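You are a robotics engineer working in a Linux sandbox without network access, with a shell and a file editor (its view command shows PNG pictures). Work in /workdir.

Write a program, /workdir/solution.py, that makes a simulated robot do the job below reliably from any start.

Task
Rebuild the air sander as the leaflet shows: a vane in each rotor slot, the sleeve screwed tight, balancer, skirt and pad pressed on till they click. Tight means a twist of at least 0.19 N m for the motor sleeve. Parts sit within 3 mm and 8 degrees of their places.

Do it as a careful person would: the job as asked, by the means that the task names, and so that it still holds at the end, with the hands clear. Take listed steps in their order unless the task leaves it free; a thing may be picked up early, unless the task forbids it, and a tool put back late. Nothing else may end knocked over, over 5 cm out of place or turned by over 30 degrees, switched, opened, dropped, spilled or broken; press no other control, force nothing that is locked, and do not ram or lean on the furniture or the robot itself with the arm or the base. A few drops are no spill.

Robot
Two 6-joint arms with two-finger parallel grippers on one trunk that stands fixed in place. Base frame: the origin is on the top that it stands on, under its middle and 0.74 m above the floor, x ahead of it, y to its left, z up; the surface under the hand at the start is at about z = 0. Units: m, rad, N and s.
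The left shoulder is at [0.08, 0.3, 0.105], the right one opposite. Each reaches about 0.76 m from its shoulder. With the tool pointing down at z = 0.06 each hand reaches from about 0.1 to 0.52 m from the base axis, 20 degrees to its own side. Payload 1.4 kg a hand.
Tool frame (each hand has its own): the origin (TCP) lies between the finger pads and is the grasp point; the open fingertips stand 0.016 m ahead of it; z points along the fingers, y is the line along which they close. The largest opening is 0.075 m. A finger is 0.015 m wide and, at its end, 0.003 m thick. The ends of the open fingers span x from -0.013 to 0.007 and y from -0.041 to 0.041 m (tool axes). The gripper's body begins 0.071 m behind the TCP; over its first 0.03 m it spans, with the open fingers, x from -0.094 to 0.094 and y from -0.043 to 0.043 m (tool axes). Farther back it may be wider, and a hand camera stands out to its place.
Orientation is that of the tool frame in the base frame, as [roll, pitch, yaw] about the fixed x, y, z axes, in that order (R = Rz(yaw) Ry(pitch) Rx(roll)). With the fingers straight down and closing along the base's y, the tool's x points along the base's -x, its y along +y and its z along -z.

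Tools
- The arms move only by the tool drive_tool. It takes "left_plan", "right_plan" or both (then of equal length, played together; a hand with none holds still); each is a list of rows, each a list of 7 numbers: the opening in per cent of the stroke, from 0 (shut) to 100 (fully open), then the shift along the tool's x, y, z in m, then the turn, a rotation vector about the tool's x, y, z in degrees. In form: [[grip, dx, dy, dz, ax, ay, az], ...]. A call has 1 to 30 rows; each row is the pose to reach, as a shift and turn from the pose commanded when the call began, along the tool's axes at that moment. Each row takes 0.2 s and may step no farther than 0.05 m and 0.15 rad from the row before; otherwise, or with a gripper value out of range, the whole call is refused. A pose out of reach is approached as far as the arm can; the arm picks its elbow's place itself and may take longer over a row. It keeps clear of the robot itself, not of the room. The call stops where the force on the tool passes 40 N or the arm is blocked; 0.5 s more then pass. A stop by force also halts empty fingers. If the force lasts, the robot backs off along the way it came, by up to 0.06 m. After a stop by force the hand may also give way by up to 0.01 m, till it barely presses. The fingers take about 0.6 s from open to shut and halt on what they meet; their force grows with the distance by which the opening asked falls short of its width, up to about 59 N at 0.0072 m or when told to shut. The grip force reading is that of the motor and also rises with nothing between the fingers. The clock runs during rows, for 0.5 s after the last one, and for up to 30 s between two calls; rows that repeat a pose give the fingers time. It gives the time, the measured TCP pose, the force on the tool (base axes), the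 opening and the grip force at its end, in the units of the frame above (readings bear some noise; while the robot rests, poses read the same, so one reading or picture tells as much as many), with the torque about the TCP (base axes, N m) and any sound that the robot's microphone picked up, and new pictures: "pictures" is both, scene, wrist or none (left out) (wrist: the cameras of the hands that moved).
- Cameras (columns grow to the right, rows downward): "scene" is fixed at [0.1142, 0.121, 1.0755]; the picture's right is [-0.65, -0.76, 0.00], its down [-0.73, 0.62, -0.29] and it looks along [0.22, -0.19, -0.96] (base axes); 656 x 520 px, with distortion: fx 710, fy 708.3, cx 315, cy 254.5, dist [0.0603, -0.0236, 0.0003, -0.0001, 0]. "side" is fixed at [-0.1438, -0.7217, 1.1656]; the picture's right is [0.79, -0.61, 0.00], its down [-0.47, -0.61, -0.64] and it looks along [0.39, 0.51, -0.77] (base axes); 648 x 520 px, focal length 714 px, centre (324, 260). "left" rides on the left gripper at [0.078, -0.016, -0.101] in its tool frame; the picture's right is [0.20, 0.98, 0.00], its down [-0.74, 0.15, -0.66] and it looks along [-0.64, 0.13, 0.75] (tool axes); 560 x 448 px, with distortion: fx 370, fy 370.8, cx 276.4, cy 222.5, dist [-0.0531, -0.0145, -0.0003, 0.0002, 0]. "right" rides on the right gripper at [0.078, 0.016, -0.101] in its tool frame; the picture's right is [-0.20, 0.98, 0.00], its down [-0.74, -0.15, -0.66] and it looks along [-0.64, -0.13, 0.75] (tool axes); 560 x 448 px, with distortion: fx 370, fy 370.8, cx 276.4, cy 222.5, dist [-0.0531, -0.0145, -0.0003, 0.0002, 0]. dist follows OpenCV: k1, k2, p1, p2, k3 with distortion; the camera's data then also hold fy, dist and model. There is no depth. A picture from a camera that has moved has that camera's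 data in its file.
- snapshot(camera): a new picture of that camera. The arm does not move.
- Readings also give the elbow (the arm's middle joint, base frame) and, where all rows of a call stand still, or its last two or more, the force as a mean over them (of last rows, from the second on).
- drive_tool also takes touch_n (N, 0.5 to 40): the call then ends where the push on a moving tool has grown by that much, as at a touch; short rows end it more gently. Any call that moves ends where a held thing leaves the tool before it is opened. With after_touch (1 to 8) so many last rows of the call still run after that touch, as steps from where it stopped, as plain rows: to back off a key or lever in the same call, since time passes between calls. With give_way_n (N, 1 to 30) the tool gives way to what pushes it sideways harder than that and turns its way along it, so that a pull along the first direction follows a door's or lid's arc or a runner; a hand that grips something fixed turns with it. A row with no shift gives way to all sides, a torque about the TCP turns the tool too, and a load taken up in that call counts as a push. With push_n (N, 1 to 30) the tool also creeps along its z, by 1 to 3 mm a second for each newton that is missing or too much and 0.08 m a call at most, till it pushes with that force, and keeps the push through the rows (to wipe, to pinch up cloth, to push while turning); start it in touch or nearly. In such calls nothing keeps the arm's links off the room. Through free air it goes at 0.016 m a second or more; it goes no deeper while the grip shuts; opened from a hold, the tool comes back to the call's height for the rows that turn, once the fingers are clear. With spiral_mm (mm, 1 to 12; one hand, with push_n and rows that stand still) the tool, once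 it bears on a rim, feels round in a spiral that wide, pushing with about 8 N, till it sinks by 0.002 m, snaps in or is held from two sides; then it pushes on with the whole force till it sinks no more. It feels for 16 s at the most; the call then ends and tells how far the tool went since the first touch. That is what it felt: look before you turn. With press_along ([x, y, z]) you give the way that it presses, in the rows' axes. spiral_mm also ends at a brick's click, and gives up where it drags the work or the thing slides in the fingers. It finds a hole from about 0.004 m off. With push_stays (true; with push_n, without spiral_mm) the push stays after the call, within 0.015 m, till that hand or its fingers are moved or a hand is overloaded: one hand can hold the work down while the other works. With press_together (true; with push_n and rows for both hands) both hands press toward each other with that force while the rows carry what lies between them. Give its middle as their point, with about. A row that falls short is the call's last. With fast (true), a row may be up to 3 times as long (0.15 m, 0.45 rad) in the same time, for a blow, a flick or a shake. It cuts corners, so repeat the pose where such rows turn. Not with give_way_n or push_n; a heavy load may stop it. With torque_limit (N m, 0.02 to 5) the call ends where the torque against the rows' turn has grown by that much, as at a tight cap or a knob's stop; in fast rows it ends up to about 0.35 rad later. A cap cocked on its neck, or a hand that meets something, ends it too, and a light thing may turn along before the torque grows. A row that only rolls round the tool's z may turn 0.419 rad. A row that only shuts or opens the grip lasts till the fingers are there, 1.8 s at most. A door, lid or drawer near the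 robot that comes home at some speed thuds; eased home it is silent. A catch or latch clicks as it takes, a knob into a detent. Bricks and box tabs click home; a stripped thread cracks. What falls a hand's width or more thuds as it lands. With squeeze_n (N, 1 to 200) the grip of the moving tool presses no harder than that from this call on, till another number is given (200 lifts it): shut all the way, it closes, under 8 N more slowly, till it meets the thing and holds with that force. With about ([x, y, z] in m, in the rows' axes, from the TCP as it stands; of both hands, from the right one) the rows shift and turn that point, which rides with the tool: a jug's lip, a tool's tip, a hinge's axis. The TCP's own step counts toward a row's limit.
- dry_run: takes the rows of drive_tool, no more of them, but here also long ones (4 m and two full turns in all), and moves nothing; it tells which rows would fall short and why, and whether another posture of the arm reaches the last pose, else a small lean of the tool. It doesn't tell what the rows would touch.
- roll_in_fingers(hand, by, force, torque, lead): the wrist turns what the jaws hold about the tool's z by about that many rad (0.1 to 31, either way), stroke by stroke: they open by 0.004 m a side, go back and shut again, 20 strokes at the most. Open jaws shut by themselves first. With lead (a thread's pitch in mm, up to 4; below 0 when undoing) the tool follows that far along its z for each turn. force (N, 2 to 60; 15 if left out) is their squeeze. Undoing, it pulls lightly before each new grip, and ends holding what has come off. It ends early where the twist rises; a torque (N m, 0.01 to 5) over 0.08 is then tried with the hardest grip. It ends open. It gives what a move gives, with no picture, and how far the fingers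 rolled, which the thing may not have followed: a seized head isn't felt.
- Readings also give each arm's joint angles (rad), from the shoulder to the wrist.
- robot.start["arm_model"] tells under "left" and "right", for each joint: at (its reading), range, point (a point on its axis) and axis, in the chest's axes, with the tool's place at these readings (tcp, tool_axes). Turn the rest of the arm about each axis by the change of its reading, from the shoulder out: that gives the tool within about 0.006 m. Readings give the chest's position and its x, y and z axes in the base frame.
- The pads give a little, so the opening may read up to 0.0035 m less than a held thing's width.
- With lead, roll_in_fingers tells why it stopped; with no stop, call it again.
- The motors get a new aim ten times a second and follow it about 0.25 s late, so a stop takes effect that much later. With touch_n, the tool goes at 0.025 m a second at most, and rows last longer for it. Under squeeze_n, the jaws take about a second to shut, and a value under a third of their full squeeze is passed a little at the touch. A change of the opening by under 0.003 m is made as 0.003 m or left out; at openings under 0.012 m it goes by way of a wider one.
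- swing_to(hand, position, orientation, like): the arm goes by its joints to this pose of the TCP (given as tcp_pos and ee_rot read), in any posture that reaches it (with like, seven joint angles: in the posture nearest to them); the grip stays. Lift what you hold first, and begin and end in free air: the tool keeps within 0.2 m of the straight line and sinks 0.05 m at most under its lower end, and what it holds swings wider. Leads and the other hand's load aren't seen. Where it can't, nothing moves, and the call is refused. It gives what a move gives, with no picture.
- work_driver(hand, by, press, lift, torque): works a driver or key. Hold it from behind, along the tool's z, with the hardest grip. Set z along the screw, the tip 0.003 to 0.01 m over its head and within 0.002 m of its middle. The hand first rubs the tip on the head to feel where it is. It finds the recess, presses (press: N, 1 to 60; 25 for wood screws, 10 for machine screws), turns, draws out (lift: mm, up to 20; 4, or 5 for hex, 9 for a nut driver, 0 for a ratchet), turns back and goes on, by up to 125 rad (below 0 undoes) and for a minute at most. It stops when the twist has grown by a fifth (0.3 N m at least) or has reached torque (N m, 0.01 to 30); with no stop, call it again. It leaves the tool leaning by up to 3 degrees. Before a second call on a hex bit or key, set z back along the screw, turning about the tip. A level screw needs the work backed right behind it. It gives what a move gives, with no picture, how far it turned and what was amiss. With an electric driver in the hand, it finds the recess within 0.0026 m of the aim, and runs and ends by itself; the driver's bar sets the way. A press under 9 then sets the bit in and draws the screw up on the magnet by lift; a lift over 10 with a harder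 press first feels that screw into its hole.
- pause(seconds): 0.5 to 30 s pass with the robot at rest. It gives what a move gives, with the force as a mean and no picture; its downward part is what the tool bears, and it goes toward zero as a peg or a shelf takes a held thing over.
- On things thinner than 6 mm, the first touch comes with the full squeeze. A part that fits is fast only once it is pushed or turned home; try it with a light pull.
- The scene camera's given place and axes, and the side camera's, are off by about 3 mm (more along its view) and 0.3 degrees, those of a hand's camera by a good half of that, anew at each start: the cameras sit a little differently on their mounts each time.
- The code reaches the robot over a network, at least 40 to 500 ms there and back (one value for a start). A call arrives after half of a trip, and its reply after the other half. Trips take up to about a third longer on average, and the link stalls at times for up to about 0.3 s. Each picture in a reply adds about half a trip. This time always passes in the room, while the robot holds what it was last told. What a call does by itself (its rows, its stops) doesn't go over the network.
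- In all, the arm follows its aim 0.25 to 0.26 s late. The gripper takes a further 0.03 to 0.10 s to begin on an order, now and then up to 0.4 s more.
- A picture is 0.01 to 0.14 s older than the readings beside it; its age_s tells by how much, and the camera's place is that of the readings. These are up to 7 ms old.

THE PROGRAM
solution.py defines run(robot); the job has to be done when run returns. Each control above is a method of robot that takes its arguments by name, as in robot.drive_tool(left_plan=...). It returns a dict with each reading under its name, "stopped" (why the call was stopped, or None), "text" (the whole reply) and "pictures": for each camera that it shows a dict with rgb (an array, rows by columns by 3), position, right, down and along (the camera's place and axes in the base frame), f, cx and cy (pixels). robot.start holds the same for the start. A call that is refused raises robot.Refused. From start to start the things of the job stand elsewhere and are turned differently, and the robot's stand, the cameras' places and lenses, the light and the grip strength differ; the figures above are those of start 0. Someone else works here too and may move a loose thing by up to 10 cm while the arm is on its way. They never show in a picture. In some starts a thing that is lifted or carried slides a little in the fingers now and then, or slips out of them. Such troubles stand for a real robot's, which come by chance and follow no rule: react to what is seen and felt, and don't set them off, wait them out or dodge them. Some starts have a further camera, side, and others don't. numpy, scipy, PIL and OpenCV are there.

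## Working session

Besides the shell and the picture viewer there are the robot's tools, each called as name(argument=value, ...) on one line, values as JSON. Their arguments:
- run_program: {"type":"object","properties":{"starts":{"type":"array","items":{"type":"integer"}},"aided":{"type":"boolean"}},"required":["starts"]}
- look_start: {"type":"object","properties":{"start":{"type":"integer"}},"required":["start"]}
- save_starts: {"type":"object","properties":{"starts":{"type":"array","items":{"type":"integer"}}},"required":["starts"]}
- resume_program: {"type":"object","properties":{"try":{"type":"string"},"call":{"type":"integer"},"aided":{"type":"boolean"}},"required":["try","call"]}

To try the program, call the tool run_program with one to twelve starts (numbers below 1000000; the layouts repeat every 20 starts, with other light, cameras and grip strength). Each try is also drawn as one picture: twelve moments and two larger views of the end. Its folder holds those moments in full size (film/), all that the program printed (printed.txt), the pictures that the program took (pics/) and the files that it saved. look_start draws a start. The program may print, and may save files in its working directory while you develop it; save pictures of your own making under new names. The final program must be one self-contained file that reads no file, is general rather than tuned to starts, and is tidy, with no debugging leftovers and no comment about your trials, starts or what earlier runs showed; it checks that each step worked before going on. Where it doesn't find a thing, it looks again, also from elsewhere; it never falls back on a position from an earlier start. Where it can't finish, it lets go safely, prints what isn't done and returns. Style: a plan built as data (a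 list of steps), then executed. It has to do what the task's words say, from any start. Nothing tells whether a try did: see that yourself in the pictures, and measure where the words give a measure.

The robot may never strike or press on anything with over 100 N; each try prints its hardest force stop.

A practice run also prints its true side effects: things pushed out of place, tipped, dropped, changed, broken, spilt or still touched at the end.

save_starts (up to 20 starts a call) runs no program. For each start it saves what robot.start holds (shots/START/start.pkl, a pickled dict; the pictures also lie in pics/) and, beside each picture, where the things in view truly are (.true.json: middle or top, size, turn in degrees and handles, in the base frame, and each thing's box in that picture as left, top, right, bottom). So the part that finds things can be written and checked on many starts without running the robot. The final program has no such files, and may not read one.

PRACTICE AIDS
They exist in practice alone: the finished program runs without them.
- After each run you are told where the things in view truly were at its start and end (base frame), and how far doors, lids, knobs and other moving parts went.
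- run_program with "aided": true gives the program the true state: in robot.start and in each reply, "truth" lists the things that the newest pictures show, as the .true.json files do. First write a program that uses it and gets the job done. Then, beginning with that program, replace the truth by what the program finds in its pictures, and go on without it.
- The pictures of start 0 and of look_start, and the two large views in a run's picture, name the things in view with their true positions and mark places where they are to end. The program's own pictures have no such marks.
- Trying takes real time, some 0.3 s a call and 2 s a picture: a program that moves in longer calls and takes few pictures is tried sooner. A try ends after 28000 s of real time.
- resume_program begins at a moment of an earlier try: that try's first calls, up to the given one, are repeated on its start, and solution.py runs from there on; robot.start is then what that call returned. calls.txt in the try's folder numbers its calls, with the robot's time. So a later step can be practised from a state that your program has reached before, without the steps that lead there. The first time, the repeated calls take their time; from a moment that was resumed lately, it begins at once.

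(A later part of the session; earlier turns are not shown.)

```bash
cd /workdir; cat src/a_base.py src/e_arm.py src/f_cell.py
```

```text
"""Rebuilds the air sander with two arms.

PLAN, at the end of this file, lists the steps; run() carries them out one after another.

The arms are soft and their readings are a few millimetres off, so all is done by sight: models of the work station and of
the parts are fitted to the edges in the hands' pictures. One hand carries a part while the other watches it into its seat.
Each step ends with a look at its result; after a failure the hands back off, find the part anew and try again.
"""
import contextlib
import copy
import functools
import itertools
from collections import namedtuple

import cv2
import numpy as np
from scipy.spatial import ConvexHull
from scipy.spatial.transform import Rotation

MM = 0.001
DEG = np.pi / 180
UP = np.array([0.0, 0.0, 1.0])
HANDS = ("left", "right")


# ---------------------------------------------------------------- poses

def rot(vector):
    return cv2.Rodrigues(np.array(vector, float))[0]


def rotvec(R):
    return Rotation.from_matrix(R).as_rotvec()


def unit(v):
    return np.asarray(v, float) / max(np.linalg.norm(v), 1e-12)


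def pose(R, p=(0, 0, 0)):
    T = np.eye(4)
    T[:3, :3], T[:3, 3] = R, p
    return T


def shift(x=0.0, y=0.0, z=0.0):
    return pose(np.eye(3), [x, y, z])


def turn(x=0.0, y=0.0, z=0.0):
    return pose(rot([x, y, z]))


def inv(T):
    return pose(T[:3, :3].T, -T[:3, :3].T @ T[:3, 3])


def apply(T, points):
    return np.asarray(points) @ T[:3, :3].T + T[:3, 3]


def moved(T, twist, about):
    """The pose shifted by twist[:3] and turned by twist[3:] about a point."""
    R = rot(twist[3:])
    return pose(R, about + twist[:3] - R @ about) @ T


def twist_to(goal, T, about):
    """The twist that moved() needs to bring T to the goal."""
    D = goal @ inv(T)
    return np.r_[apply(D, about) - about, rotvec(D[:3, :3])]


def skew(v):
    return np.cross(np.eye(3), v)


def wrap(angle, period=2 * np.pi):
    return (angle + period / 2) % period - period / 2


def tilt(T):
    return np.arccos(np.clip(T[2, 2], -1, 1))


def levelled(T, about):
    """The pose with that axis made upright which nearly is."""
    axis = T[:3, np.abs(T[2, :3]).argmax()]
    lean = np.cross(axis * np.sign(axis[2]), UP)
    return moved(T, np.r_[0, 0, 0, lean], about) if np.linalg.norm(lean) < 0.3 else T


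def yaw(T):
    return np.arctan2(T[1, 0] - T[0, 1], T[0, 0] + T[1, 1])


def toward(heading):
    return np.array([np.cos(heading), np.sin(heading), 0.0])


def tool_axes(heading, lean=0.0, roll=0.0):
    """The fingers down, then leaning toward the heading, then rolled about themselves."""
    return rot([0, 0, heading]) @ rot([0, -lean, 0]) @ np.diag([-1.0, 1, -1]) @ rot([0, 0, roll])


# For each joint: its stiffness (N m/rad), and in rad how far it trails its aim either way, its play and its scatter.
STIFFNESS = np.array([80.0, 80, 80, 10, 10, 10])
LAG = np.array([[7.5, 16, 13, 17, 14.5, 16], [-7.5, -19, -19, -17, -14.5, -16]]) * 1e-3
SLACK = np.array([3, 1, 1, 1, 2, 1]) * 1e-3
JITTER = np.array([4.5, 2.5, 2.5, 2.2, 6, 2.0]) * 1e-3
ROW_SHIFT, ROW_TURN, ROWS = 0.047, 0.14, 30


class Failed(Exception):
    """A step, or one try at it, did not work."""


class Arm:
    """One arm: what its motors aim at, how they lag, and what the pictures have shown of its true pose."""

    def __init__(self, cell, hand):
        self.cell, self.hand, self.chain = cell, hand, Chain(cell.robot.start, hand)
        self.side = 1 if hand == "left" else -1
        self.q = self.aim = None
        self.lag, self.slack, self.driven = LAG.copy(), np.zeros(6), np.zeros(6)
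        self.base, self.tip, self.local, self.mount = np.eye(4), np.eye(4), np.eye(4), MOUNT[hand]
        self.offset, self.play = np.zeros(6), -np.array([3, 0, 0, 0, 2, 1]) * 1e-3
        self.cov = np.diag(np.r_[[0.02] * 6, [0.003] * 6, [0.005] * 3, [0.05] * 3, [0.008, 0.008, 0.004], [0.01] * 3] ** 2)
        self.opening, self.gap = STROKE, STROKE
        self.load, self.grip, self.hold, self.weight = None, None, None, 0.0

    def read(self, reply):
        """Takes in a reply's readings and notes on which side of its play each joint rests."""
        R = Rotation.from_euler("xyz", reply[self.hand + "_ee_rot"]).as_matrix()
        q, _ = self.chain.inverse(pose(R, reply[self.hand + "_tcp_pos"]), np.array(reply[self.hand + "_joint angles"])[JOINTS])
        if self.q is not None:
            step = q - self.q
            real = (np.abs(step) > 0.004) | (self.driven * step > 0.001)
            self.slack = np.clip(self.slack + step * real / SLACK, -1, 1)
        self.driven = np.zeros(6)
        self.q, self.gap = q, max(reply[self.hand + "_finger_gap"], 0.0)

    # Where the tool truly is, in the station's frame.

    def model(self, q):
        return self.base @ self.chain.forward(q + self.offset + self.play * self.slack) @ self.tip

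    def pose(self, q=None):
        return self.local @ self.model(self.q if q is None else q)

    def posture(self, T, near=None):
        """The joint readings at which the tool has a pose, and their margin to the joints' ends."""
        extra = self.offset + self.play * self.slack
        q, margin = self.chain.inverse(inv(self.local @ self.base) @ T @ inv(self.tip), None if near is None else near + extra)
        return q - extra, np.where((margin > -9) & self.unfolded(q), self.chain.margin(q - extra), -9.0)

    def jacobian(self, point, q=None):
        q = self.q if q is None else q
        _, J = self.chain.jacobian(q + self.offset, apply(inv(self.base), point))
        return np.kron(np.eye(2), self.base[:3, :3]) @ J

    @property
    def foot(self):
        return apply(self.base, self.chain.point[0])

    def heading(self, point):
        return np.arctan2(*(point - self.foot)[1::-1])

    def camera(self):
        """The camera's pose by the model, its covariance, and how it changes with the model's numbers."""
        T = self.model(self.q)
        eye = apply(T, self.mount[:3, 3])
        J = self.jacobian(eye)
        lever = [np.block([[np.eye(3), -skew(eye - p)], [np.zeros((3, 3)), np.eye(3)]]) for p in (T[:3, 3], self.foot)]
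        slopes = np.hstack([J, J * self.slack, lever[0] @ np.kron(np.eye(2), T[:3, :3]), lever[1]])
        return T @ self.mount, slopes @ self.cov @ slopes.T + spread_of(0.6 * MM, 0.0025), slopes

    def learn(self, seen, cov):
        """Takes in the camera's pose as a picture shows it."""
        T, prior, slopes = self.camera()
        gain = self.cov @ slopes.T @ np.linalg.inv(prior)
        change = gain @ twist_to(seen, T, T[:3, 3])
        self.cov = self.cov - gain @ (prior - cov) @ gain.T
        self.offset, self.play = self.offset + change[:6], self.play + change[6:12]
        self.tip = self.tip @ pose(rot(change[15:18]), change[12:15])
        self.base = moved(self.base, change[18:], self.foot)
        self.local = seen @ inv(self.model(self.q) @ self.mount)

    # What the arm takes up.

    def bodies(self, q=None, gap=None, grown=0.0):
        return [(jaws(round((self.gap if gap is None else gap) / MM), grown) + PALM + WRIST, self.pose(q))]

    def limbs(self, q=None):
        """Points along the arm from the elbow to the palm."""
        q = self.q if q is None else q
        T, points, _ = self.chain.links(q + self.offset)
        line = apply(self.base, np.r_[points[2:5], [apply(T, [-0.03, 0, -0.13])]])
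        return np.concatenate([np.linspace(a, b, 5) for a, b in zip(line, line[1:])])

    def unfolded(self, q, lenience=0.0):
        """Whether the hand and its camera keep away from the arm's own base and from the trunk."""
        T = self.chain.forward(q)
        points = (T[..., None, :3, :3] @ np.array([[0.088, 0, -0.11], [0, 0, 0]])[..., None])[..., :2, 0] + T[..., None, :2, 3]
        to_base, to_trunk = [np.linalg.norm(points - centre, axis=-1).min(-1) for centre in (self.chain.point[0, :2], 0)]
        return (to_base > 0.108 - lenience) & (to_trunk > 0.123 - lenience)

    # Moving.

    def send(self, aims, leeway=0.12, **options):
        """Has the motors aim at these postures one row after another."""
        steps = [self.aim]
        for aim in np.clip(aims, *self.chain.range.T):
            a, b = self.chain.forward(np.array([steps[-1], aim]))
            size = max(np.linalg.norm(b[:3, 3] - a[:3, 3]) / ROW_SHIFT,
                       np.linalg.norm(rotvec(a[:3, :3].T @ b[:3, :3])) / ROW_TURN)
            steps += list(np.linspace(steps[-1], aim, 2 if size < 1 else int(size * 1.1) + 2)[1:])
        for first in range(1, len(steps), ROWS):
            chunk = np.array(steps[first:first + ROWS])
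            rows = inv(self.chain.forward(self.aim)) @ self.chain.forward(chunk)
            plan = np.c_[np.full(len(rows), self.opening / STROKE * 100), rows[:, :3, 3], rotvec(rows[:, :3, :3]) / DEG]
            reply = self.cell.call("drive_tool", pictures="none", **{self.hand + "_plan": plan.tolist()}, **options)
            self.aim = chunk[-1]
            if reply["stopped"] or np.abs(self.aim - self.q).max() > leeway:
                self.swing(self.q)
                raise Failed(f"the {self.hand} arm was stopped: {reply['stopped'] or 'it fell short'}")

    def swing(self, q):
        T = self.chain.forward(q)
        angles = Rotation.from_matrix(T[:3, :3]).as_euler("xyz")
        self.cell.call("swing_to", hand=self.hand, position=T[:3, 3].tolist(), orientation=angles.tolist())
        self.aim = q

    def follow(self, path, wait=2, free=True):
        """Moves through the postures, aiming ahead of each joint by its friction. Small steps in free air teach that friction."""
        path, start = np.array(path), self.q
        aims, way = [], np.zeros(6)
        for step, q in zip(np.diff(np.r_[[start], path], axis=0), path):
            way = np.where(np.abs(step) > 1e-4, np.sign(step), way)
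            aims.append(q + self.lead(way) + self.bearing(q))
        self.driven = way
        self.send(aims + aims[-1:] * wait, 0.12 if free else 0.6)
        wanted, went = path[-1] - start, self.q - start
        if free and np.abs(wanted).max() < 0.08:
            gain = np.where(went * way < 0.001, 0.8, 0.3) * (wanted * way > 0.001)
            self.lag += gain * np.clip(wanted - went, -0.005, 0.005) * [way > 0, way < 0]
            self.lag = np.clip(self.lag, LAG - 0.012, LAG + 0.012)
        dbg.moved(self, wanted, went, free)  #D

    def lead(self, way):
        """How far the aim has to lead each joint for it to move this way, or to rest."""
        return np.choose(np.sign(way).astype(int) + 1, [self.lag[1], self.lag.mean(0), self.lag[0]])

    def bearing(self, q):
        """How far the aim has to lead for the arm to bear its load."""
        return self.push(self.pose(q)[:3, 3], UP * self.weight, q=q) if self.weight else 0.0

    def push(self, point, force, torque=(0, 0, 0), q=None):
        """How far the aim has to lead for the tool to give a force and a torque at a point."""
        return np.r_[force, torque] @ self.jacobian(point, q) / STIFFNESS

    def line(self, goal, step=0.012, start=None):
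        """The postures along a straight line to a pose."""
        T, near = self.pose(start), self.q if start is None else start
        twist = twist_to(goal, T, T[:3, 3])
        n = int(max(np.linalg.norm(twist[:3]) / step, np.linalg.norm(twist[3:]) / 0.1)) + 1
        path, margin = self.posture(np.array([moved(T, twist * (k + 1) / n, T[:3, 3]) for k in range(n)]), near)
        if margin.min() < -0.02:
            raise Failed(f"the {self.hand} arm cannot reach there")
        return path

    def slide(self, goal, step=0.012):
        self.follow(self.line(goal, step))

    def dip(self, point, depth):
        """Lowers a point of the tool until it may touch. The shoulder alone moves, which keeps it on its line."""
        step = np.eye(6)[1] * -depth / self.jacobian(point)[2, 1]
        self.follow(np.linspace(self.q, self.q + step, int(abs(depth) / (3 * MM)) + 2)[1:], free=False)

    def best_step(self, twist, point, weights):
        """The joint step for a small twist of a point. Each joint that moves adds jitter, so few are used."""
        J, wanted = weights @ self.jacobian(point), weights @ twist
        best = wanted @ wanted, np.zeros(6)
        for choice in range(1, 64):
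            used = [j for j in range(6) if choice >> j & 1]
            step = np.zeros(6)
            step[used] = np.linalg.solve(J[:, used].T @ J[:, used] + 30 * np.eye(len(used)), J[:, used].T @ wanted)
            cost = ((J @ step - wanted) ** 2).sum() + ((J[:, used] * JITTER[used]) ** 2).sum() * 0.5
            if cost < best[0] and self.chain.margin(self.q + step) > 0:
                best = cost, step
        return best[1]

    def settle(self, goal, point, spread, tries=5):
        """Nudges the tool until it is at the goal within the spread, a covariance about the point. Tells whether it moved."""
        weights = np.linalg.cholesky(np.linalg.inv(spread)).T
        for count in range(tries):
            twist = twist_to(goal, self.pose(), point)
            step = self.best_step(twist, point, weights)
            if np.linalg.norm(weights @ twist) < 1 or not step.any():
                return count > 0
            self.follow([self.q + step])
        return True

    def set_opening(self, opening, squeeze=None):
        self.opening = opening
        options = {} if squeeze is None else {"squeeze_n": squeeze}
        self.send([self.q + self.lag.mean(0) + self.bearing(self.q)] * 2, 0.6, **options)


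# ---------------------------------------------------------------- the cell: looking and getting about

class Lost(Failed):
    """A part is not where it was thought to be."""

    def __init__(self, part, where):
        super().__init__(f"the {part.kind} is not {where}")
        self.part = part


class Part:
    """A part of the sander and what is known of it."""

    def __init__(self, kind):
        self.kind, self.solids = kind, SHAPES[kind]
        self.cloud = np.concatenate([s.cloud for s in self.solids])
        self.height, self.radius = self.cloud[:, 2].max(), np.hypot(*self.cloud[:, :2].T).max()
        self.period = {"rotor": SLOT_PITCH, "vane": np.pi, "balancer": 2 * np.pi}.get(kind, 1e-6)
        self.T, self.last, self.seated, self.clicked = None, None, False, False
        self.tried, self.shunned, self.losses = None, [], 0

    def like(self, T, other):
        """Of the poses in which the part looks as it does at T, the one nearest to the other."""
        angle = yaw(inv(T) @ other)
        return T @ turn(z=angle - wrap(angle, self.period))

    def upturned(self, T):
        return T @ shift(z=self.height) @ turn(x=np.pi)

    def lose(self):
        if self.T is not None:
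            self.T, self.last, self.losses = None, self.T, self.losses + 1

    def middle(self, T=None):
        return apply(self.T if T is None else T, [0, 0, self.height / 2])

    def find(self, views, T, prior, others, tries=3):
        """The part's best fit in the pictures, near a pose."""
        if self.kind == "vane":
            views = [view.red for view in views if view.inside(view.project(self.middle(T)), -30)]
        fit = locate(views, self.solids, T, prior, self.middle(T), others, tries)
        dbg.quiet or dbg.fitted(self, views, fit, T, others)  #D
        return fit


class Cell:
    """The robot, the station and the parts. Poses are in the station's frame: on the table under the sander's axis."""

    def __init__(self, robot):
        self.robot = robot
        self.arms = [Arm(self, hand) for hand in HANDS]
        self.parts = [Part(kind) for kind in SHAPES for _ in range(SLOTS if kind == "vane" else 1)]
        # Until the leaflet has been seen, the arms keep out of all the room in which it may stand.
        self.room = [(TABLE, np.eye(4)), (LEAFLET, shift(0.175, -0.11)), (LEAFLET, shift(0.175, 0.11))]
        for arm in self.arms:
            arm.read(robot.start)

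    def call(self, name, **arguments):
        """Calls one of the robot's controls and takes in what it reads and hears."""
        try:
            reply = getattr(self.robot, name)(**arguments)
        except self.robot.Refused as refusal:
            raise Failed(f"{name} was refused: {refusal}") from None
        dbg.called(self, name, arguments, reply)  #D
        for arm in self.arms if name != "snapshot" else ():
            arm.read(reply)
            if arm.load and any(sound in str(reply.get("heard")) for sound in ("snap", "click")):
                arm.load.clicked = True
        return reply

    def other(self, arm):
        return self.arms[arm is self.arms[0]]

    def part(self, kind):
        return next(part for part in self.parts if part.kind == kind)

    def things(self, *leave_out):
        """The parts that rest somewhere, as bodies."""
        held = [arm.load for arm in self.arms]
        return [(p.solids, p.T) for p in self.parts if p.T is not None and p not in held and p not in leave_out]

    def carried(self, *leave_out):
        return [(arm.load.solids, arm.pose() @ arm.hold) for arm in self.arms if arm.load and arm.load not in leave_out]

    def obstacles(self, *leave_out):
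        return [(STATION, np.eye(4))] + self.room + self.things(*leave_out)

    # Looking.

    def find_mount(self, arm, picture):
        """Corrects the camera's place on the hand from the fingers in its picture."""
        view = View(picture)
        view.T, view.screens = MOUNT[arm.hand], [(PALM, np.eye(4))]
        fit = locate([view], fingers(round(arm.gap / MM, 1)), np.eye(4), spread_of(1.7 * MM, 0.003), view.eye)
        arm.mount = inv(fit.T) @ MOUNT[arm.hand]

    def landmarks(self, view):
        """The solids that tell a camera's pose, and what may hide them. Where the station is out of view, fitted parts serve."""
        in_view = len(view.outline(STATION, np.eye(4), self.things() + self.carried())[0]) >= 40
        fitted = [] if in_view else [part for part in self.parts if part.seated and part.period < 0.1]
        return STATION + [solid.placed(part.T) for part in fitted for solid in part.solids], self.things(*fitted) + self.carried()

    def look(self, arm):
        """A picture from the hand, with the camera's pose taken from the station in it."""
        view = View(self.call("snapshot", camera=arm.hand)["pictures"][arm.hand])
        own, hands = fingers(round(arm.gap / MM * 2) / 2, 0.7) + PALM, self.other(arm).bodies(grown=2.0)
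        for _ in range(3):
            view.T, prior, _ = arm.camera()
            view.screens = [(own, view.T @ inv(arm.mount))] + hands
            solids, others = self.landmarks(view)
            fit = locate([view], solids, np.eye(4), prior, view.eye, others, tries=2)
            rough = np.trace(prior[3:, 3:]) > 0.02 ** 2
            if fit.quality < 0.42 or fit.count < (150 if rough else 20):
                arm.local = np.eye(4)
                break
            arm.learn(inv(fit.T) @ view.T, fit.cov + (prior * 0.02 if rough else 0))
            if not rough:
                break
        view.T, view.screens = arm.pose() @ arm.mount, [(own, arm.pose())] + hands
        dbg.looked(self, arm, view, fit, prior)  #D
        return view

    def aim_camera(self, arm, point, distance, elevation, beside=()):
        """Takes the hand to where its camera sees a point and leaves the other arm room for the postures beside."""
        choices = list(itertools.product((0, 0.3, -0.3, 0.6, -0.6, 0.9, -0.9), (0, 0.15, -0.15, -0.3, -0.45),
                                         (0, 0.025, 0.05, 0.08, 0.12), (0.12, 0.3, -0.05)))
        choices.sort(key=lambda c: abs(c[0]) * 0.7 + abs(c[1]) * 2 + c[2] * 12 + abs(c[3] - 0.12))
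        poses = []
        for swerve, steeper, farther, below in choices:
            heading, angle = arm.heading(point) + swerve, elevation + steeper
            R = tool_axes(heading, 0.86 - angle + below)
            eye = point + (distance + farther) * (UP * np.sin(angle) - toward(heading) * np.cos(angle))
            poses.append(pose(R, eye - R @ (arm.mount[:3, 3] * [1, 0, 1])))
        free = (q for q, margin in zip(*arm.posture(np.array(poses)))
                if margin > 0.04 and self.room_for(arm, q, self.obstacles(), 0.016) >= 0.016
                and all(self.apart(arm, q, b) > 0.01 for b in beside))
        arm.opening = STROKE
        for from_afar, postures in enumerate(itertools.tee(itertools.islice(free, 8))):
            if from_afar:
                self.go(arm, self.way(arm, self.parking(arm)))
            for q in postures:
                if self.way(arm, q, alone=not beside):
                    return self.travel(arm, q)
        raise Failed(f"the {arm.hand} camera cannot get a view")

    # Getting about.

    def room_for(self, arm, q, bodies, enough, gap=None):
        """How far the hand and its load stay from the bodies at a posture."""
        (solids, T), = arm.bodies(q, gap)
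        room = clearance(solids, T, bodies, enough)
        return clearance(arm.load.solids, T @ arm.hold, bodies, room) if arm.load else room

    def apart(self, arm, q, other_q=None):
        """How much room is left between the arms beyond what the robot keeps by itself."""
        other = self.other(arm)
        limbs, hands = [arm.limbs(q), other.limbs(other_q)], arm.bodies(q) + other.bodies(other_q)
        limb_to_limb = np.linalg.norm(limbs[0][:, None] - limbs[1], axis=2).min()
        limb_to_hand = min(solid.distance(apply(inv(T), points)).min()
                           for (_, T), points in zip(hands, limbs[::-1]) for solid in PALM + WRIST)
        return min(limb_to_limb - 0.13, limb_to_hand - 0.07, clearance(*hands[0], hands[1:], 0.05) - 0.022)

    def raised(self, arm, q, level, radius=0.0):
        """The posture lifted by shoulder and elbow until the tool is at least at a level, and so far from the arm's base."""
        q, place = q.copy(), arm.pose(q)[:3, 3]
        outward = max(radius - np.linalg.norm((place - arm.foot)[:2]), 0)
        rise = max(level - place[2], 0) * UP + outward * toward(arm.heading(place))
        for _ in range(4):
            q[1:3] += np.linalg.lstsq(arm.jacobian(arm.pose(q)[:3, 3], q)[:3, 1:3], rise / 4, rcond=None)[0]
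        return np.clip(q, *(arm.chain.range + [0.02, -0.02]).T) if rise.any() else q

    def between(self, arm, a, b, step):
        size = max(np.linalg.norm(arm.pose(a)[:3, 3] - arm.pose(b)[:3, 3]), np.abs(b - a).max() * 0.28)
        return list(np.linspace(a, b, int(size / step) + 2)[1:]) if size > 0 else []

    def way(self, arm, goal, alone=False):
        """The corners of a way to a posture that keeps clear of everything, or None."""
        bodies, ends = self.obstacles(), [arm.q, goal]
        rooms = [self.room_for(arm, q, bodies, 0.015) - 0.001 for q in ends]
        places = [arm.pose(q)[:3, 3] for q in ends]
        closest = min(0, self.apart(arm, arm.q) - 0.002)

        def free(q, lenience):
            place, share = arm.pose(q)[:3, 3], 1 if lenience < 0.01 else 0.7
            wanted = min(0.014, *[min(room, room * share) + 0.12 * max(np.linalg.norm(place - p) + min(room, 0) * 3 - lenience, 0)
                                  for room, p in zip(rooms, places)])
            return (self.room_for(arm, q, bodies, max(wanted, 0)) >= wanted and arm.limbs(q)[:, 2].min() > 0.09
                    and (alone or self.apart(arm, q) >= closest) and (arm.unfolded(q, 0.012) or not arm.unfolded(arm.q, 0.01)))

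        levels = [0.0, 0.07, 0.1, 0.13, 0.16, 0.19, 0.22, 0.26]
        if np.linalg.norm((places[0] - places[1])[:2]) > 0.08:
            levels = levels[3 if arm.load else 2:]
        for lenience, radius, level in itertools.product((0.005, 0.02, 0.06, 0.15), (0.0, 0.24, 0.29), levels):
            corners = [arm.q] + [self.raised(arm, q, level, radius) for q in ends] + [goal]
            if all(free(q, lenience) for a, b in zip(corners, corners[1:]) for q in self.between(arm, a, b, 0.011)):
                return corners
        return None

    def travel(self, arm, goal):
        """Takes the arm to a posture. The other arm makes way if it has to."""
        corners = self.way(arm, goal)
        if corners is None and self.way(arm, goal, alone=True) is not None:
            other = self.other(arm)
            for bearing in (0.15, 0.8):
                if corners is None:
                    self.go(other, self.way(other, self.parking(other, bearing)))
                    corners = self.way(arm, goal)
        self.go(arm, corners)

    def go(self, arm, corners):
        if corners is None:
            raise Failed(f"there is no free way for the {arm.hand} arm")
        legs = [self.between(arm, a, b, 0.035) for a, b in zip(corners, corners[1:])]
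        path = [q for leg in legs for q in leg + leg[-1:]]
        if path:
            arm.follow(path, wait=1)

    def park(self, arm):
        self.travel(arm, self.parking(arm))

    def parking(self, arm, bearing=0.15):
        bearing *= arm.side
        return arm.posture(pose(tool_axes(bearing, 0.45), arm.foot * [1, 1, 0] + toward(bearing) * 0.28 + UP * 0.2))[0]
```

```bash
cd /workdir; cat src/h_hand.py src/j_run.py
```

```text
# ---------------------------------------------------------------- picking and placing

# A part's width in the jaws, the height of the fingertips over its foot and how far ahead of its axis they take it (mm),
# the usual lean of the tool (degrees) and the part's weight (N).
Grip = namedtuple("Grip", "width floor ahead lean weight")
GRIPS = {"rear plate": Grip(39.6, 7.6, 0, 22, 1.6), "rotor": Grip(10, 32, 0, 22, 0.9), "cylinder": Grip(39.8, 5, 0, 22, 0.55),
         "vane": Grip(3, 9, -4.6, 33, 0), "front plate": Grip(39.8, 1.8, 0, 22, 0.35), "sleeve": Grip(55, 26, 0, 30, 0.8),
         "balancer": Grip(10, 13, 0, 14, 0.3), "skirt": Grip(57, 2.5, 0, 14, 0.1), "pad": Grip(50.3, 9, 0, 14, 0.2)}
ROTOR_BODY = Grip(28, 11.8, 0, 90, 0.9)
FALLEN_VANE = [Grip(width, floor, ahead * side, lean * side, 0) for side in (1, -1) for width, floor, ahead, lean in (
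    (3, 9, -4.6, 35), (3, 9, -6.5, 49), (3, 9, -6.5, 54), (3, 9, -6.5, 60), (3, 2, -3, 90),
    (10, 9, -3, 25), (10, 4.5, -10.4, 47), (10, 4.5, -10.4, 51), (10, 4.5, -10.3, 55), (10, 0, -9, 70), (10, 2, -6.6, 90))]
PAD_DEPTH, BACK_OFF = 6.3 * MM, 0.04
SPINS = np.arange(24) * np.pi / 12

Move = namedtuple("Move", "arm grip grasp goal spare cost")


def grasp(grip, azimuth, lean):
    """The tool's pose in a part's frame."""
    R = tool_axes(azimuth, lean)
    drop = PAD_DEPTH * np.cos(lean) + JAW_FRONT * abs(np.sin(lean))
    centre = toward(azimuth) * grip.ahead * MM + UP * (grip.floor * MM + drop) + [PIN * (grip is GRIPS["balancer"]), 0, 0]
    return pose(R, centre - R[:, 2] * (TIP - PAD_DEPTH))


def opening(grip, spare):
    return min(grip.width * MM + spare, STROKE)


def strain(arm, poses):
    """How awkward each of a stack of tool poses is for the arm; infinite if it is out of reach."""
    flat = poses.reshape(-1, 4, 4)
    _, first, back = np.unique(flat.reshape(-1, 16).round(4) + 0.0, axis=0, return_index=True, return_inverse=True)
    q, margin = arm.posture(flat[first])
    cost = 0.3 * q[:, 5] ** 2 + (q[:, 4] - np.pi / 2) ** 2 + 5 * np.maximum(0.25 - margin, 0)
    reach = np.linalg.norm(flat[first, :2, 3] - arm.foot[:2], axis=1)
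    cost += 3 * reach + 25 * np.maximum(reach - 0.5, 0)
    return np.where((margin > 0.05) & (flat[first, 2, 2] < -0.45), cost, np.inf)[back].reshape(poses.shape[:-2])


class Handler(Finder):
    """Picks parts up and puts them down."""

    def fits(self, part, T, G, gap, apart, near=0.3 * MM):
        """Whether the open hand has room round a part, and on its way there."""
        solids = jaws(round(gap / MM)) + PALM + WRIST
        fixed = [(STATION, np.eye(4))] + self.room + [(p.solids, p.T) for p in self.parts if p.seated and p is not part]
        loose = self.things(part, *[p for p in self.parts if p.seated])
        poses = [T @ G @ shift(z=-back) for back in (0, BACK_OFF / 2, BACK_OFF)]
        return all(clearance(solids, P, fixed, near) >= near and clearance(solids, P, loose, apart) >= apart for P in poses)

    def plan(self, part, T, goals, above):
        """The best move of a part from a pose to one of the goals, which it has to reach from so far above; or None."""
        grip = GRIPS[part.kind]
        if part.kind == "vane" and tilt(T) > TILTED:
            choices = [(grip, side + np.pi / 2 * (grip.width > 3), grip.lean) for grip in FALLEN_VANE for side in (0, np.pi)]
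        elif part.kind == "vane":
            choices = list(itertools.product([grip], (0, np.pi), (grip.lean, grip.lean + 4)))
        elif tilt(T) > LYING:
            azimuths = np.arctan2(T[2, 1], T[2, 0]) + np.array([0, np.pi])
            choices = list(itertools.product([grip], azimuths, (48, 54, 60, 70, 80, 90)))
            choices += itertools.product([ROTOR_BODY] if part.kind == "rotor" else [], azimuths, (-100, -90, -80, 80, 90, 100))
        else:
            leans = grip.lean + np.array([0, 8, 16, -8, -16] + [24, 32] * int(tilt(T) > TILTED))
            choices = list(itertools.product([grip], SPINS, leans))
        grasps = np.array([grasp(grip, azimuth, lean * DEG) for grip, azimuth, lean in choices])
        moves = []
        for arm in self.arms:
            cost = np.maximum(strain(arm, T @ grasps), strain(arm, T @ grasps @ shift(z=-BACK_OFF)))
            cost += [abs(abs(lean) - abs(grip.lean)) * 0.03 for grip, _, lean in choices]
            cost += sum(np.abs(T @ grasps - tool).max((1, 2)) < 0.2 for tool in part.shunned) * 0.8
            some = np.flatnonzero(np.isfinite(cost))
            if len(some):
                there = np.array(goals)[None] @ grasps[some, None]
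                cost = cost[some, None] + strain(arm, there) + strain(arm, shift(z=above) @ there)
                moves += [(cost[i, k], arm, some[i], k) for i, k in np.argwhere(np.isfinite(cost))]
        moves.sort(key=lambda move: move[0])
        for spare, apart in ((0.018, 4 * MM), (0.008, 1 * MM)):
            can_pick = functools.cache(lambda i: self.fits(part, T, grasps[i], opening(choices[i][0], spare), apart))
            for cost, arm, i, k in moves:
                grip = choices[i][0]
                if can_pick(i) and self.fits(part, goals[k], grasps[i], opening(grip, 0.009), 2 * MM):
                    return Move(arm, grip, grasps[i], goals[k], spare, cost + (spare < 0.01))
        return None

    def refresh(self, part, views, shifts, turns):
        """Corrects a resting part's pose from pictures."""
        others = self.obstacles(part) + self.carried()
        fit = part.find(views, part.T, spread_of(shifts, turns), others)
        if fit.quality < (0.33 if part.seated else FAINT) or fit.count < 15:
            raise Lost(part, "where it was")
        part.T = fit.T

    def measure(self, arm, views, loose=False):
        """Corrects how the load sits in the jaws, unless too little of it shows."""
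        part, tool = arm.load, arm.pose()
        spin = spread_of(0, [0, 0, 0.05 * (part.kind == "balancer" and len(views) > 1)], (tool @ arm.hold)[:3, :3])

        def within(shifts, turns):
            prior = spread_of(np.array(shifts) * MM, turns, tool[:3, :3]) + spin
            return part.find(views, tool @ arm.hold, prior, self.obstacles() + self.carried(part))

        fit = None if loose else within([0.7, 0.5, 0.7], [0.008, 0.015, 0.008])
        if loose or fit.quality < 0.48:
            slid = within([2.5, 0.7, 2.5], [0.012, 0.07, 0.012])
            fit = slid if loose or (slid.quality > fit.quality + 0.08 and slid.count > 0.8 * fit.count) else fit
        if fit.count >= 12:
            if fit.quality < FAINT:
                raise Lost(part, "to be seen in the jaws")
            arm.hold = inv(tool) @ fit.T

    def approach(self, part, move):
        """Brings the open jaws in front of a part. Tells whether the part still is as the move was planned for."""
        arm, expected, part.tried = move.arm, part.T, part.T @ move.grasp
        arm.set_opening(opening(move.grip, move.spare), 200)
        self.travel(arm, arm.posture(part.T @ move.grasp @ shift(z=-BACK_OFF))[0])
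        self.sight(part, self.look(arm))
        change = twist_to(part.T, expected, part.middle(expected))
        return np.linalg.norm(change[:3]) < 7 * MM and np.linalg.norm(change[3:]) < 0.17

    def take(self, part, move):
        """Shuts the jaws on a resting part."""
        arm, G, slim = move.arm, move.grasp, part.kind == "vane"
        arm.slide(shift(z=2 * MM) @ part.T @ G)
        spread = spread_of(np.array([1.0, 1.0, 0.9]) * MM, 0.03)
        for attempt in range(4):
            self.refresh(part, [self.look(arm)], (1.1 if slim else 1.5) * MM, 0.012)
            if not arm.settle(part.T @ G, apply(part.T @ G, [0, 0, TIP]), spread * (1 + attempt)):
                break
        if slim and move.grip.width > 3:
            arm.dip(part.middle(), 4 * MM)
        arm.hold = inv(arm.pose()) @ part.T
        arm.hold[1, 3] = inv(G)[1, 3]
        arm.grip = move.grip
        arm.set_opening(0.0, 6)
        arm.set_opening(0.0, 200)
        dbg.say("shut", part.kind, arm.gap * 1e3, dbg.last[arm.hand + "_grip_force"])  #D
        if not self.grips(arm):
            arm.set_opening(opening(move.grip, move.spare))
            raise Lost(part, "between the jaws")
        arm.load = part

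    def grips(self, arm):
        """Whether the jaws' gap suits the grip."""
        return -5 * MM < arm.gap - arm.grip.width * MM < 2 * MM

    def way_out(self, arm):
        """How far the load has to rise to come off the sander."""
        T = arm.pose() @ arm.hold if arm.load else shift(z=1)
        return 0.147 - T[2, 3] if np.hypot(*T[:2, 3]) < 0.03 else 0.0

    def lift(self, arm):
        """Lifts the load a little, or all the way where it sits on the sander, and sees how it is held."""
        arm.weight = arm.grip.weight
        arm.slide(shift(z=max(0.02, self.way_out(arm))) @ arm.pose())
        self.measure(arm, [self.look(arm)], loose=True)
        dbg.say("hold", arm.hold[:3, 3] * 1e3, "gap", arm.gap * 1e3)  #D

    def height(self, arm, goal):
        """How far the load is over the goal."""
        return (arm.pose() @ arm.hold)[2, 3] - goal[2, 3]

    def sink(self, arm, goal):
        """Lowers the load toward the goal with a few newtons at most."""
        for depth in (min(self.height(arm, goal) + 2 * MM, 0.012), 0.01):
            arm.dip((arm.pose() @ arm.hold)[:3, 3], depth)
            if not 1.3 * MM < self.height(arm, goal) < 0.012:
                return

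    def release(self, arm, spare=0.009):
        """Lets the load go and draws the hand back."""
        part = arm.load
        part.T = arm.pose() @ arm.hold
        arm.weight = 0.0
        arm.set_opening(opening(arm.grip, spare))
        arm.load = None
        arm.slide(shift(z=0.008) @ arm.pose() @ shift(z=-0.025))

    def best_goal(self, arm, goals, above):
        """The goal that is easiest to reach with the load as it is held, or None."""
        tools = np.array(goals) @ inv(arm.hold)
        cost = strain(arm, tools) + strain(arm, shift(z=above) @ tools)
        for k in np.argsort(cost):
            if np.isfinite(cost[k]) and self.fits(arm.load, goals[k], inv(arm.hold), opening(arm.grip, 0.004), MM, -MM):
                return goals[k]
        return None

    def free_rests(self, part, T):
        """For each free place on the board, the nearest to T first, the poses in which the part may be laid there."""
        axis = unit(T[:3, 2] * [1, 1, 0]) if tilt(T) > LYING else UP
        R = rot(np.cross(T[:3, 2], axis) / np.sinc(np.arccos(min(T[:3, 2] @ axis, 1)) / np.pi)) @ T[:3, :3]
        centred = pose(R) @ shift(z=-part.height / 2)
        level = BOARD_TOP - apply(centred, part.cloud)[:, 2].min()
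        ball = [box(-1, 1, -1, 1, -1, 1, use=unseen)]
        bodies = [(STATION[1:], np.eye(4))] + self.room[1:] + self.things(part)
        wanted = np.hypot(part.radius, part.height / 2) + 0.018
        places = [np.array([x, y, 0.025]) for x in np.arange(-0.11, 0.13, 0.03) for y in np.arange(-0.32, 0.32, 0.03)]
        for place in sorted(places, key=lambda place: np.linalg.norm(place - T[:3, 3])):
            if clearance(ball, shift(*place), bodies, wanted) >= wanted:
                yield [shift(*place[:2], level) @ turn(z=angle) @ centred for angle in SPINS[::2]]

    def lay_down(self, arm, goal):
        """Lays the load on the board."""
        self.travel(arm, arm.posture(shift(z=0.015) @ goal @ inv(arm.hold))[0])
        self.measure(arm, [self.look(arm)])
        arm.slide(shift(z=0.004) @ goal @ inv(arm.hold), 0.006)
        self.sink(arm, shift(z=-MM) @ goal)
        self.release(arm, 0.018)

    def put_aside(self, arm):
        for goals in self.free_rests(arm.load, arm.pose() @ arm.hold):
            goal = self.best_goal(arm, goals, 0.02)
            if goal is not None:
                return self.lay_down(arm, goal)
        raise Failed(f"there is no place to put the {arm.load.kind}")

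    def stopover(self, part, goals, above):
        """A move to a place on the board from which the part can go on to one of the goals."""
        moves = []
        for options in itertools.islice(self.free_rests(part, part.T), 0, 60, 3):
            onward = [(self.plan(part, T, goals, above), T) for T in options[::1 if part.period > 0.1 else 12]]
            for second, T in sorted((entry for entry in onward if entry[0]), key=lambda entry: entry[0].cost)[:3]:
                first = self.plan(part, part.T, [T] if part.period > 0.1 else options, 0.02)
                moves += [first._replace(cost=first.cost + 2 * second.cost)] if first else []
            if len(moves) > 8:
                break
        if not moves:
            raise Lost(part, "within reach")
        return min(moves, key=lambda move: move.cost)

    def fetch(self, part, goals, above):
        """Picks a part up in such a way that it can go to one of the goals."""
        for _ in range(6):
            direct = self.plan(part, part.T, goals, above)
            move = direct or self.stopover(part, goals, above)
            dbg.say("plan", part.kind, move.arm.hand, "direct" if direct else "stopover", "lean %.0f" % (np.arccos(-move.grasp[2, 2]) / DEG), move.cost, move.spare, move.arm.posture(part.T @ move.grasp)[0], move.arm.posture(move.goal @ move.grasp)[0])  #D
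            if self.approach(part, move):
                self.take(part, move)
                self.lift(move.arm)
                if direct:
                    return
                self.lay_down(move.arm, move.goal)
        raise Failed(f"the {part.kind} could not be picked up")


# ---------------------------------------------------------------- the job

PLAN = [Step("place", "rear plate", None, 74, 6.1, 6.1, (0.45, 0.45)),
        Step("place", "rotor", "rear plate", 81, 10, 10, (0.45, 0.45)),
        Step("place", "cylinder", "rear plate", 88.7, 2.3, 48.3, (0.35, 0.35)),
        *[Step("drop_in", "vane", "rotor", 104, 7, 8, (0.55, 0.28))] * SLOTS,
        Step("place", "front plate", "rotor", 111, 26, 26, (0.4, 0.4)),
        Step("place", "sleeve", None, 76, 4, 61, (0.45, 0.45)),
        Step("screw", "sleeve", None, 76, 4, 61, None),
        Step("press", "balancer", "rotor", 127, 10, 10, (0.4, 0.4)),
        Step("press", "skirt", "sleeve", 119.3, 6.5, 30, (0.4, 0.4)),
        Step("press", "pad", "balancer", 139, 8, 8, (0.4, 0.4))]


def run(robot):
    builder, left = Builder(robot), list(PLAN)
    failure = builder.attempt(builder.set_up, tries=3)
    while left and not failure:
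        failure = builder.attempt(getattr(builder, left[0].action), left[0])
        if not failure:
            left.pop(0)
    if failure:
        print(f"Stopped because {failure}. Not done:", ", ".join(f"{step.action} {step.kind}" for step in left))
    if builder.attempt(builder.clear_hands, tries=3):
        print("The hands could not be cleared.")
    elif not failure:
        print("The sander is rebuilt.")
```

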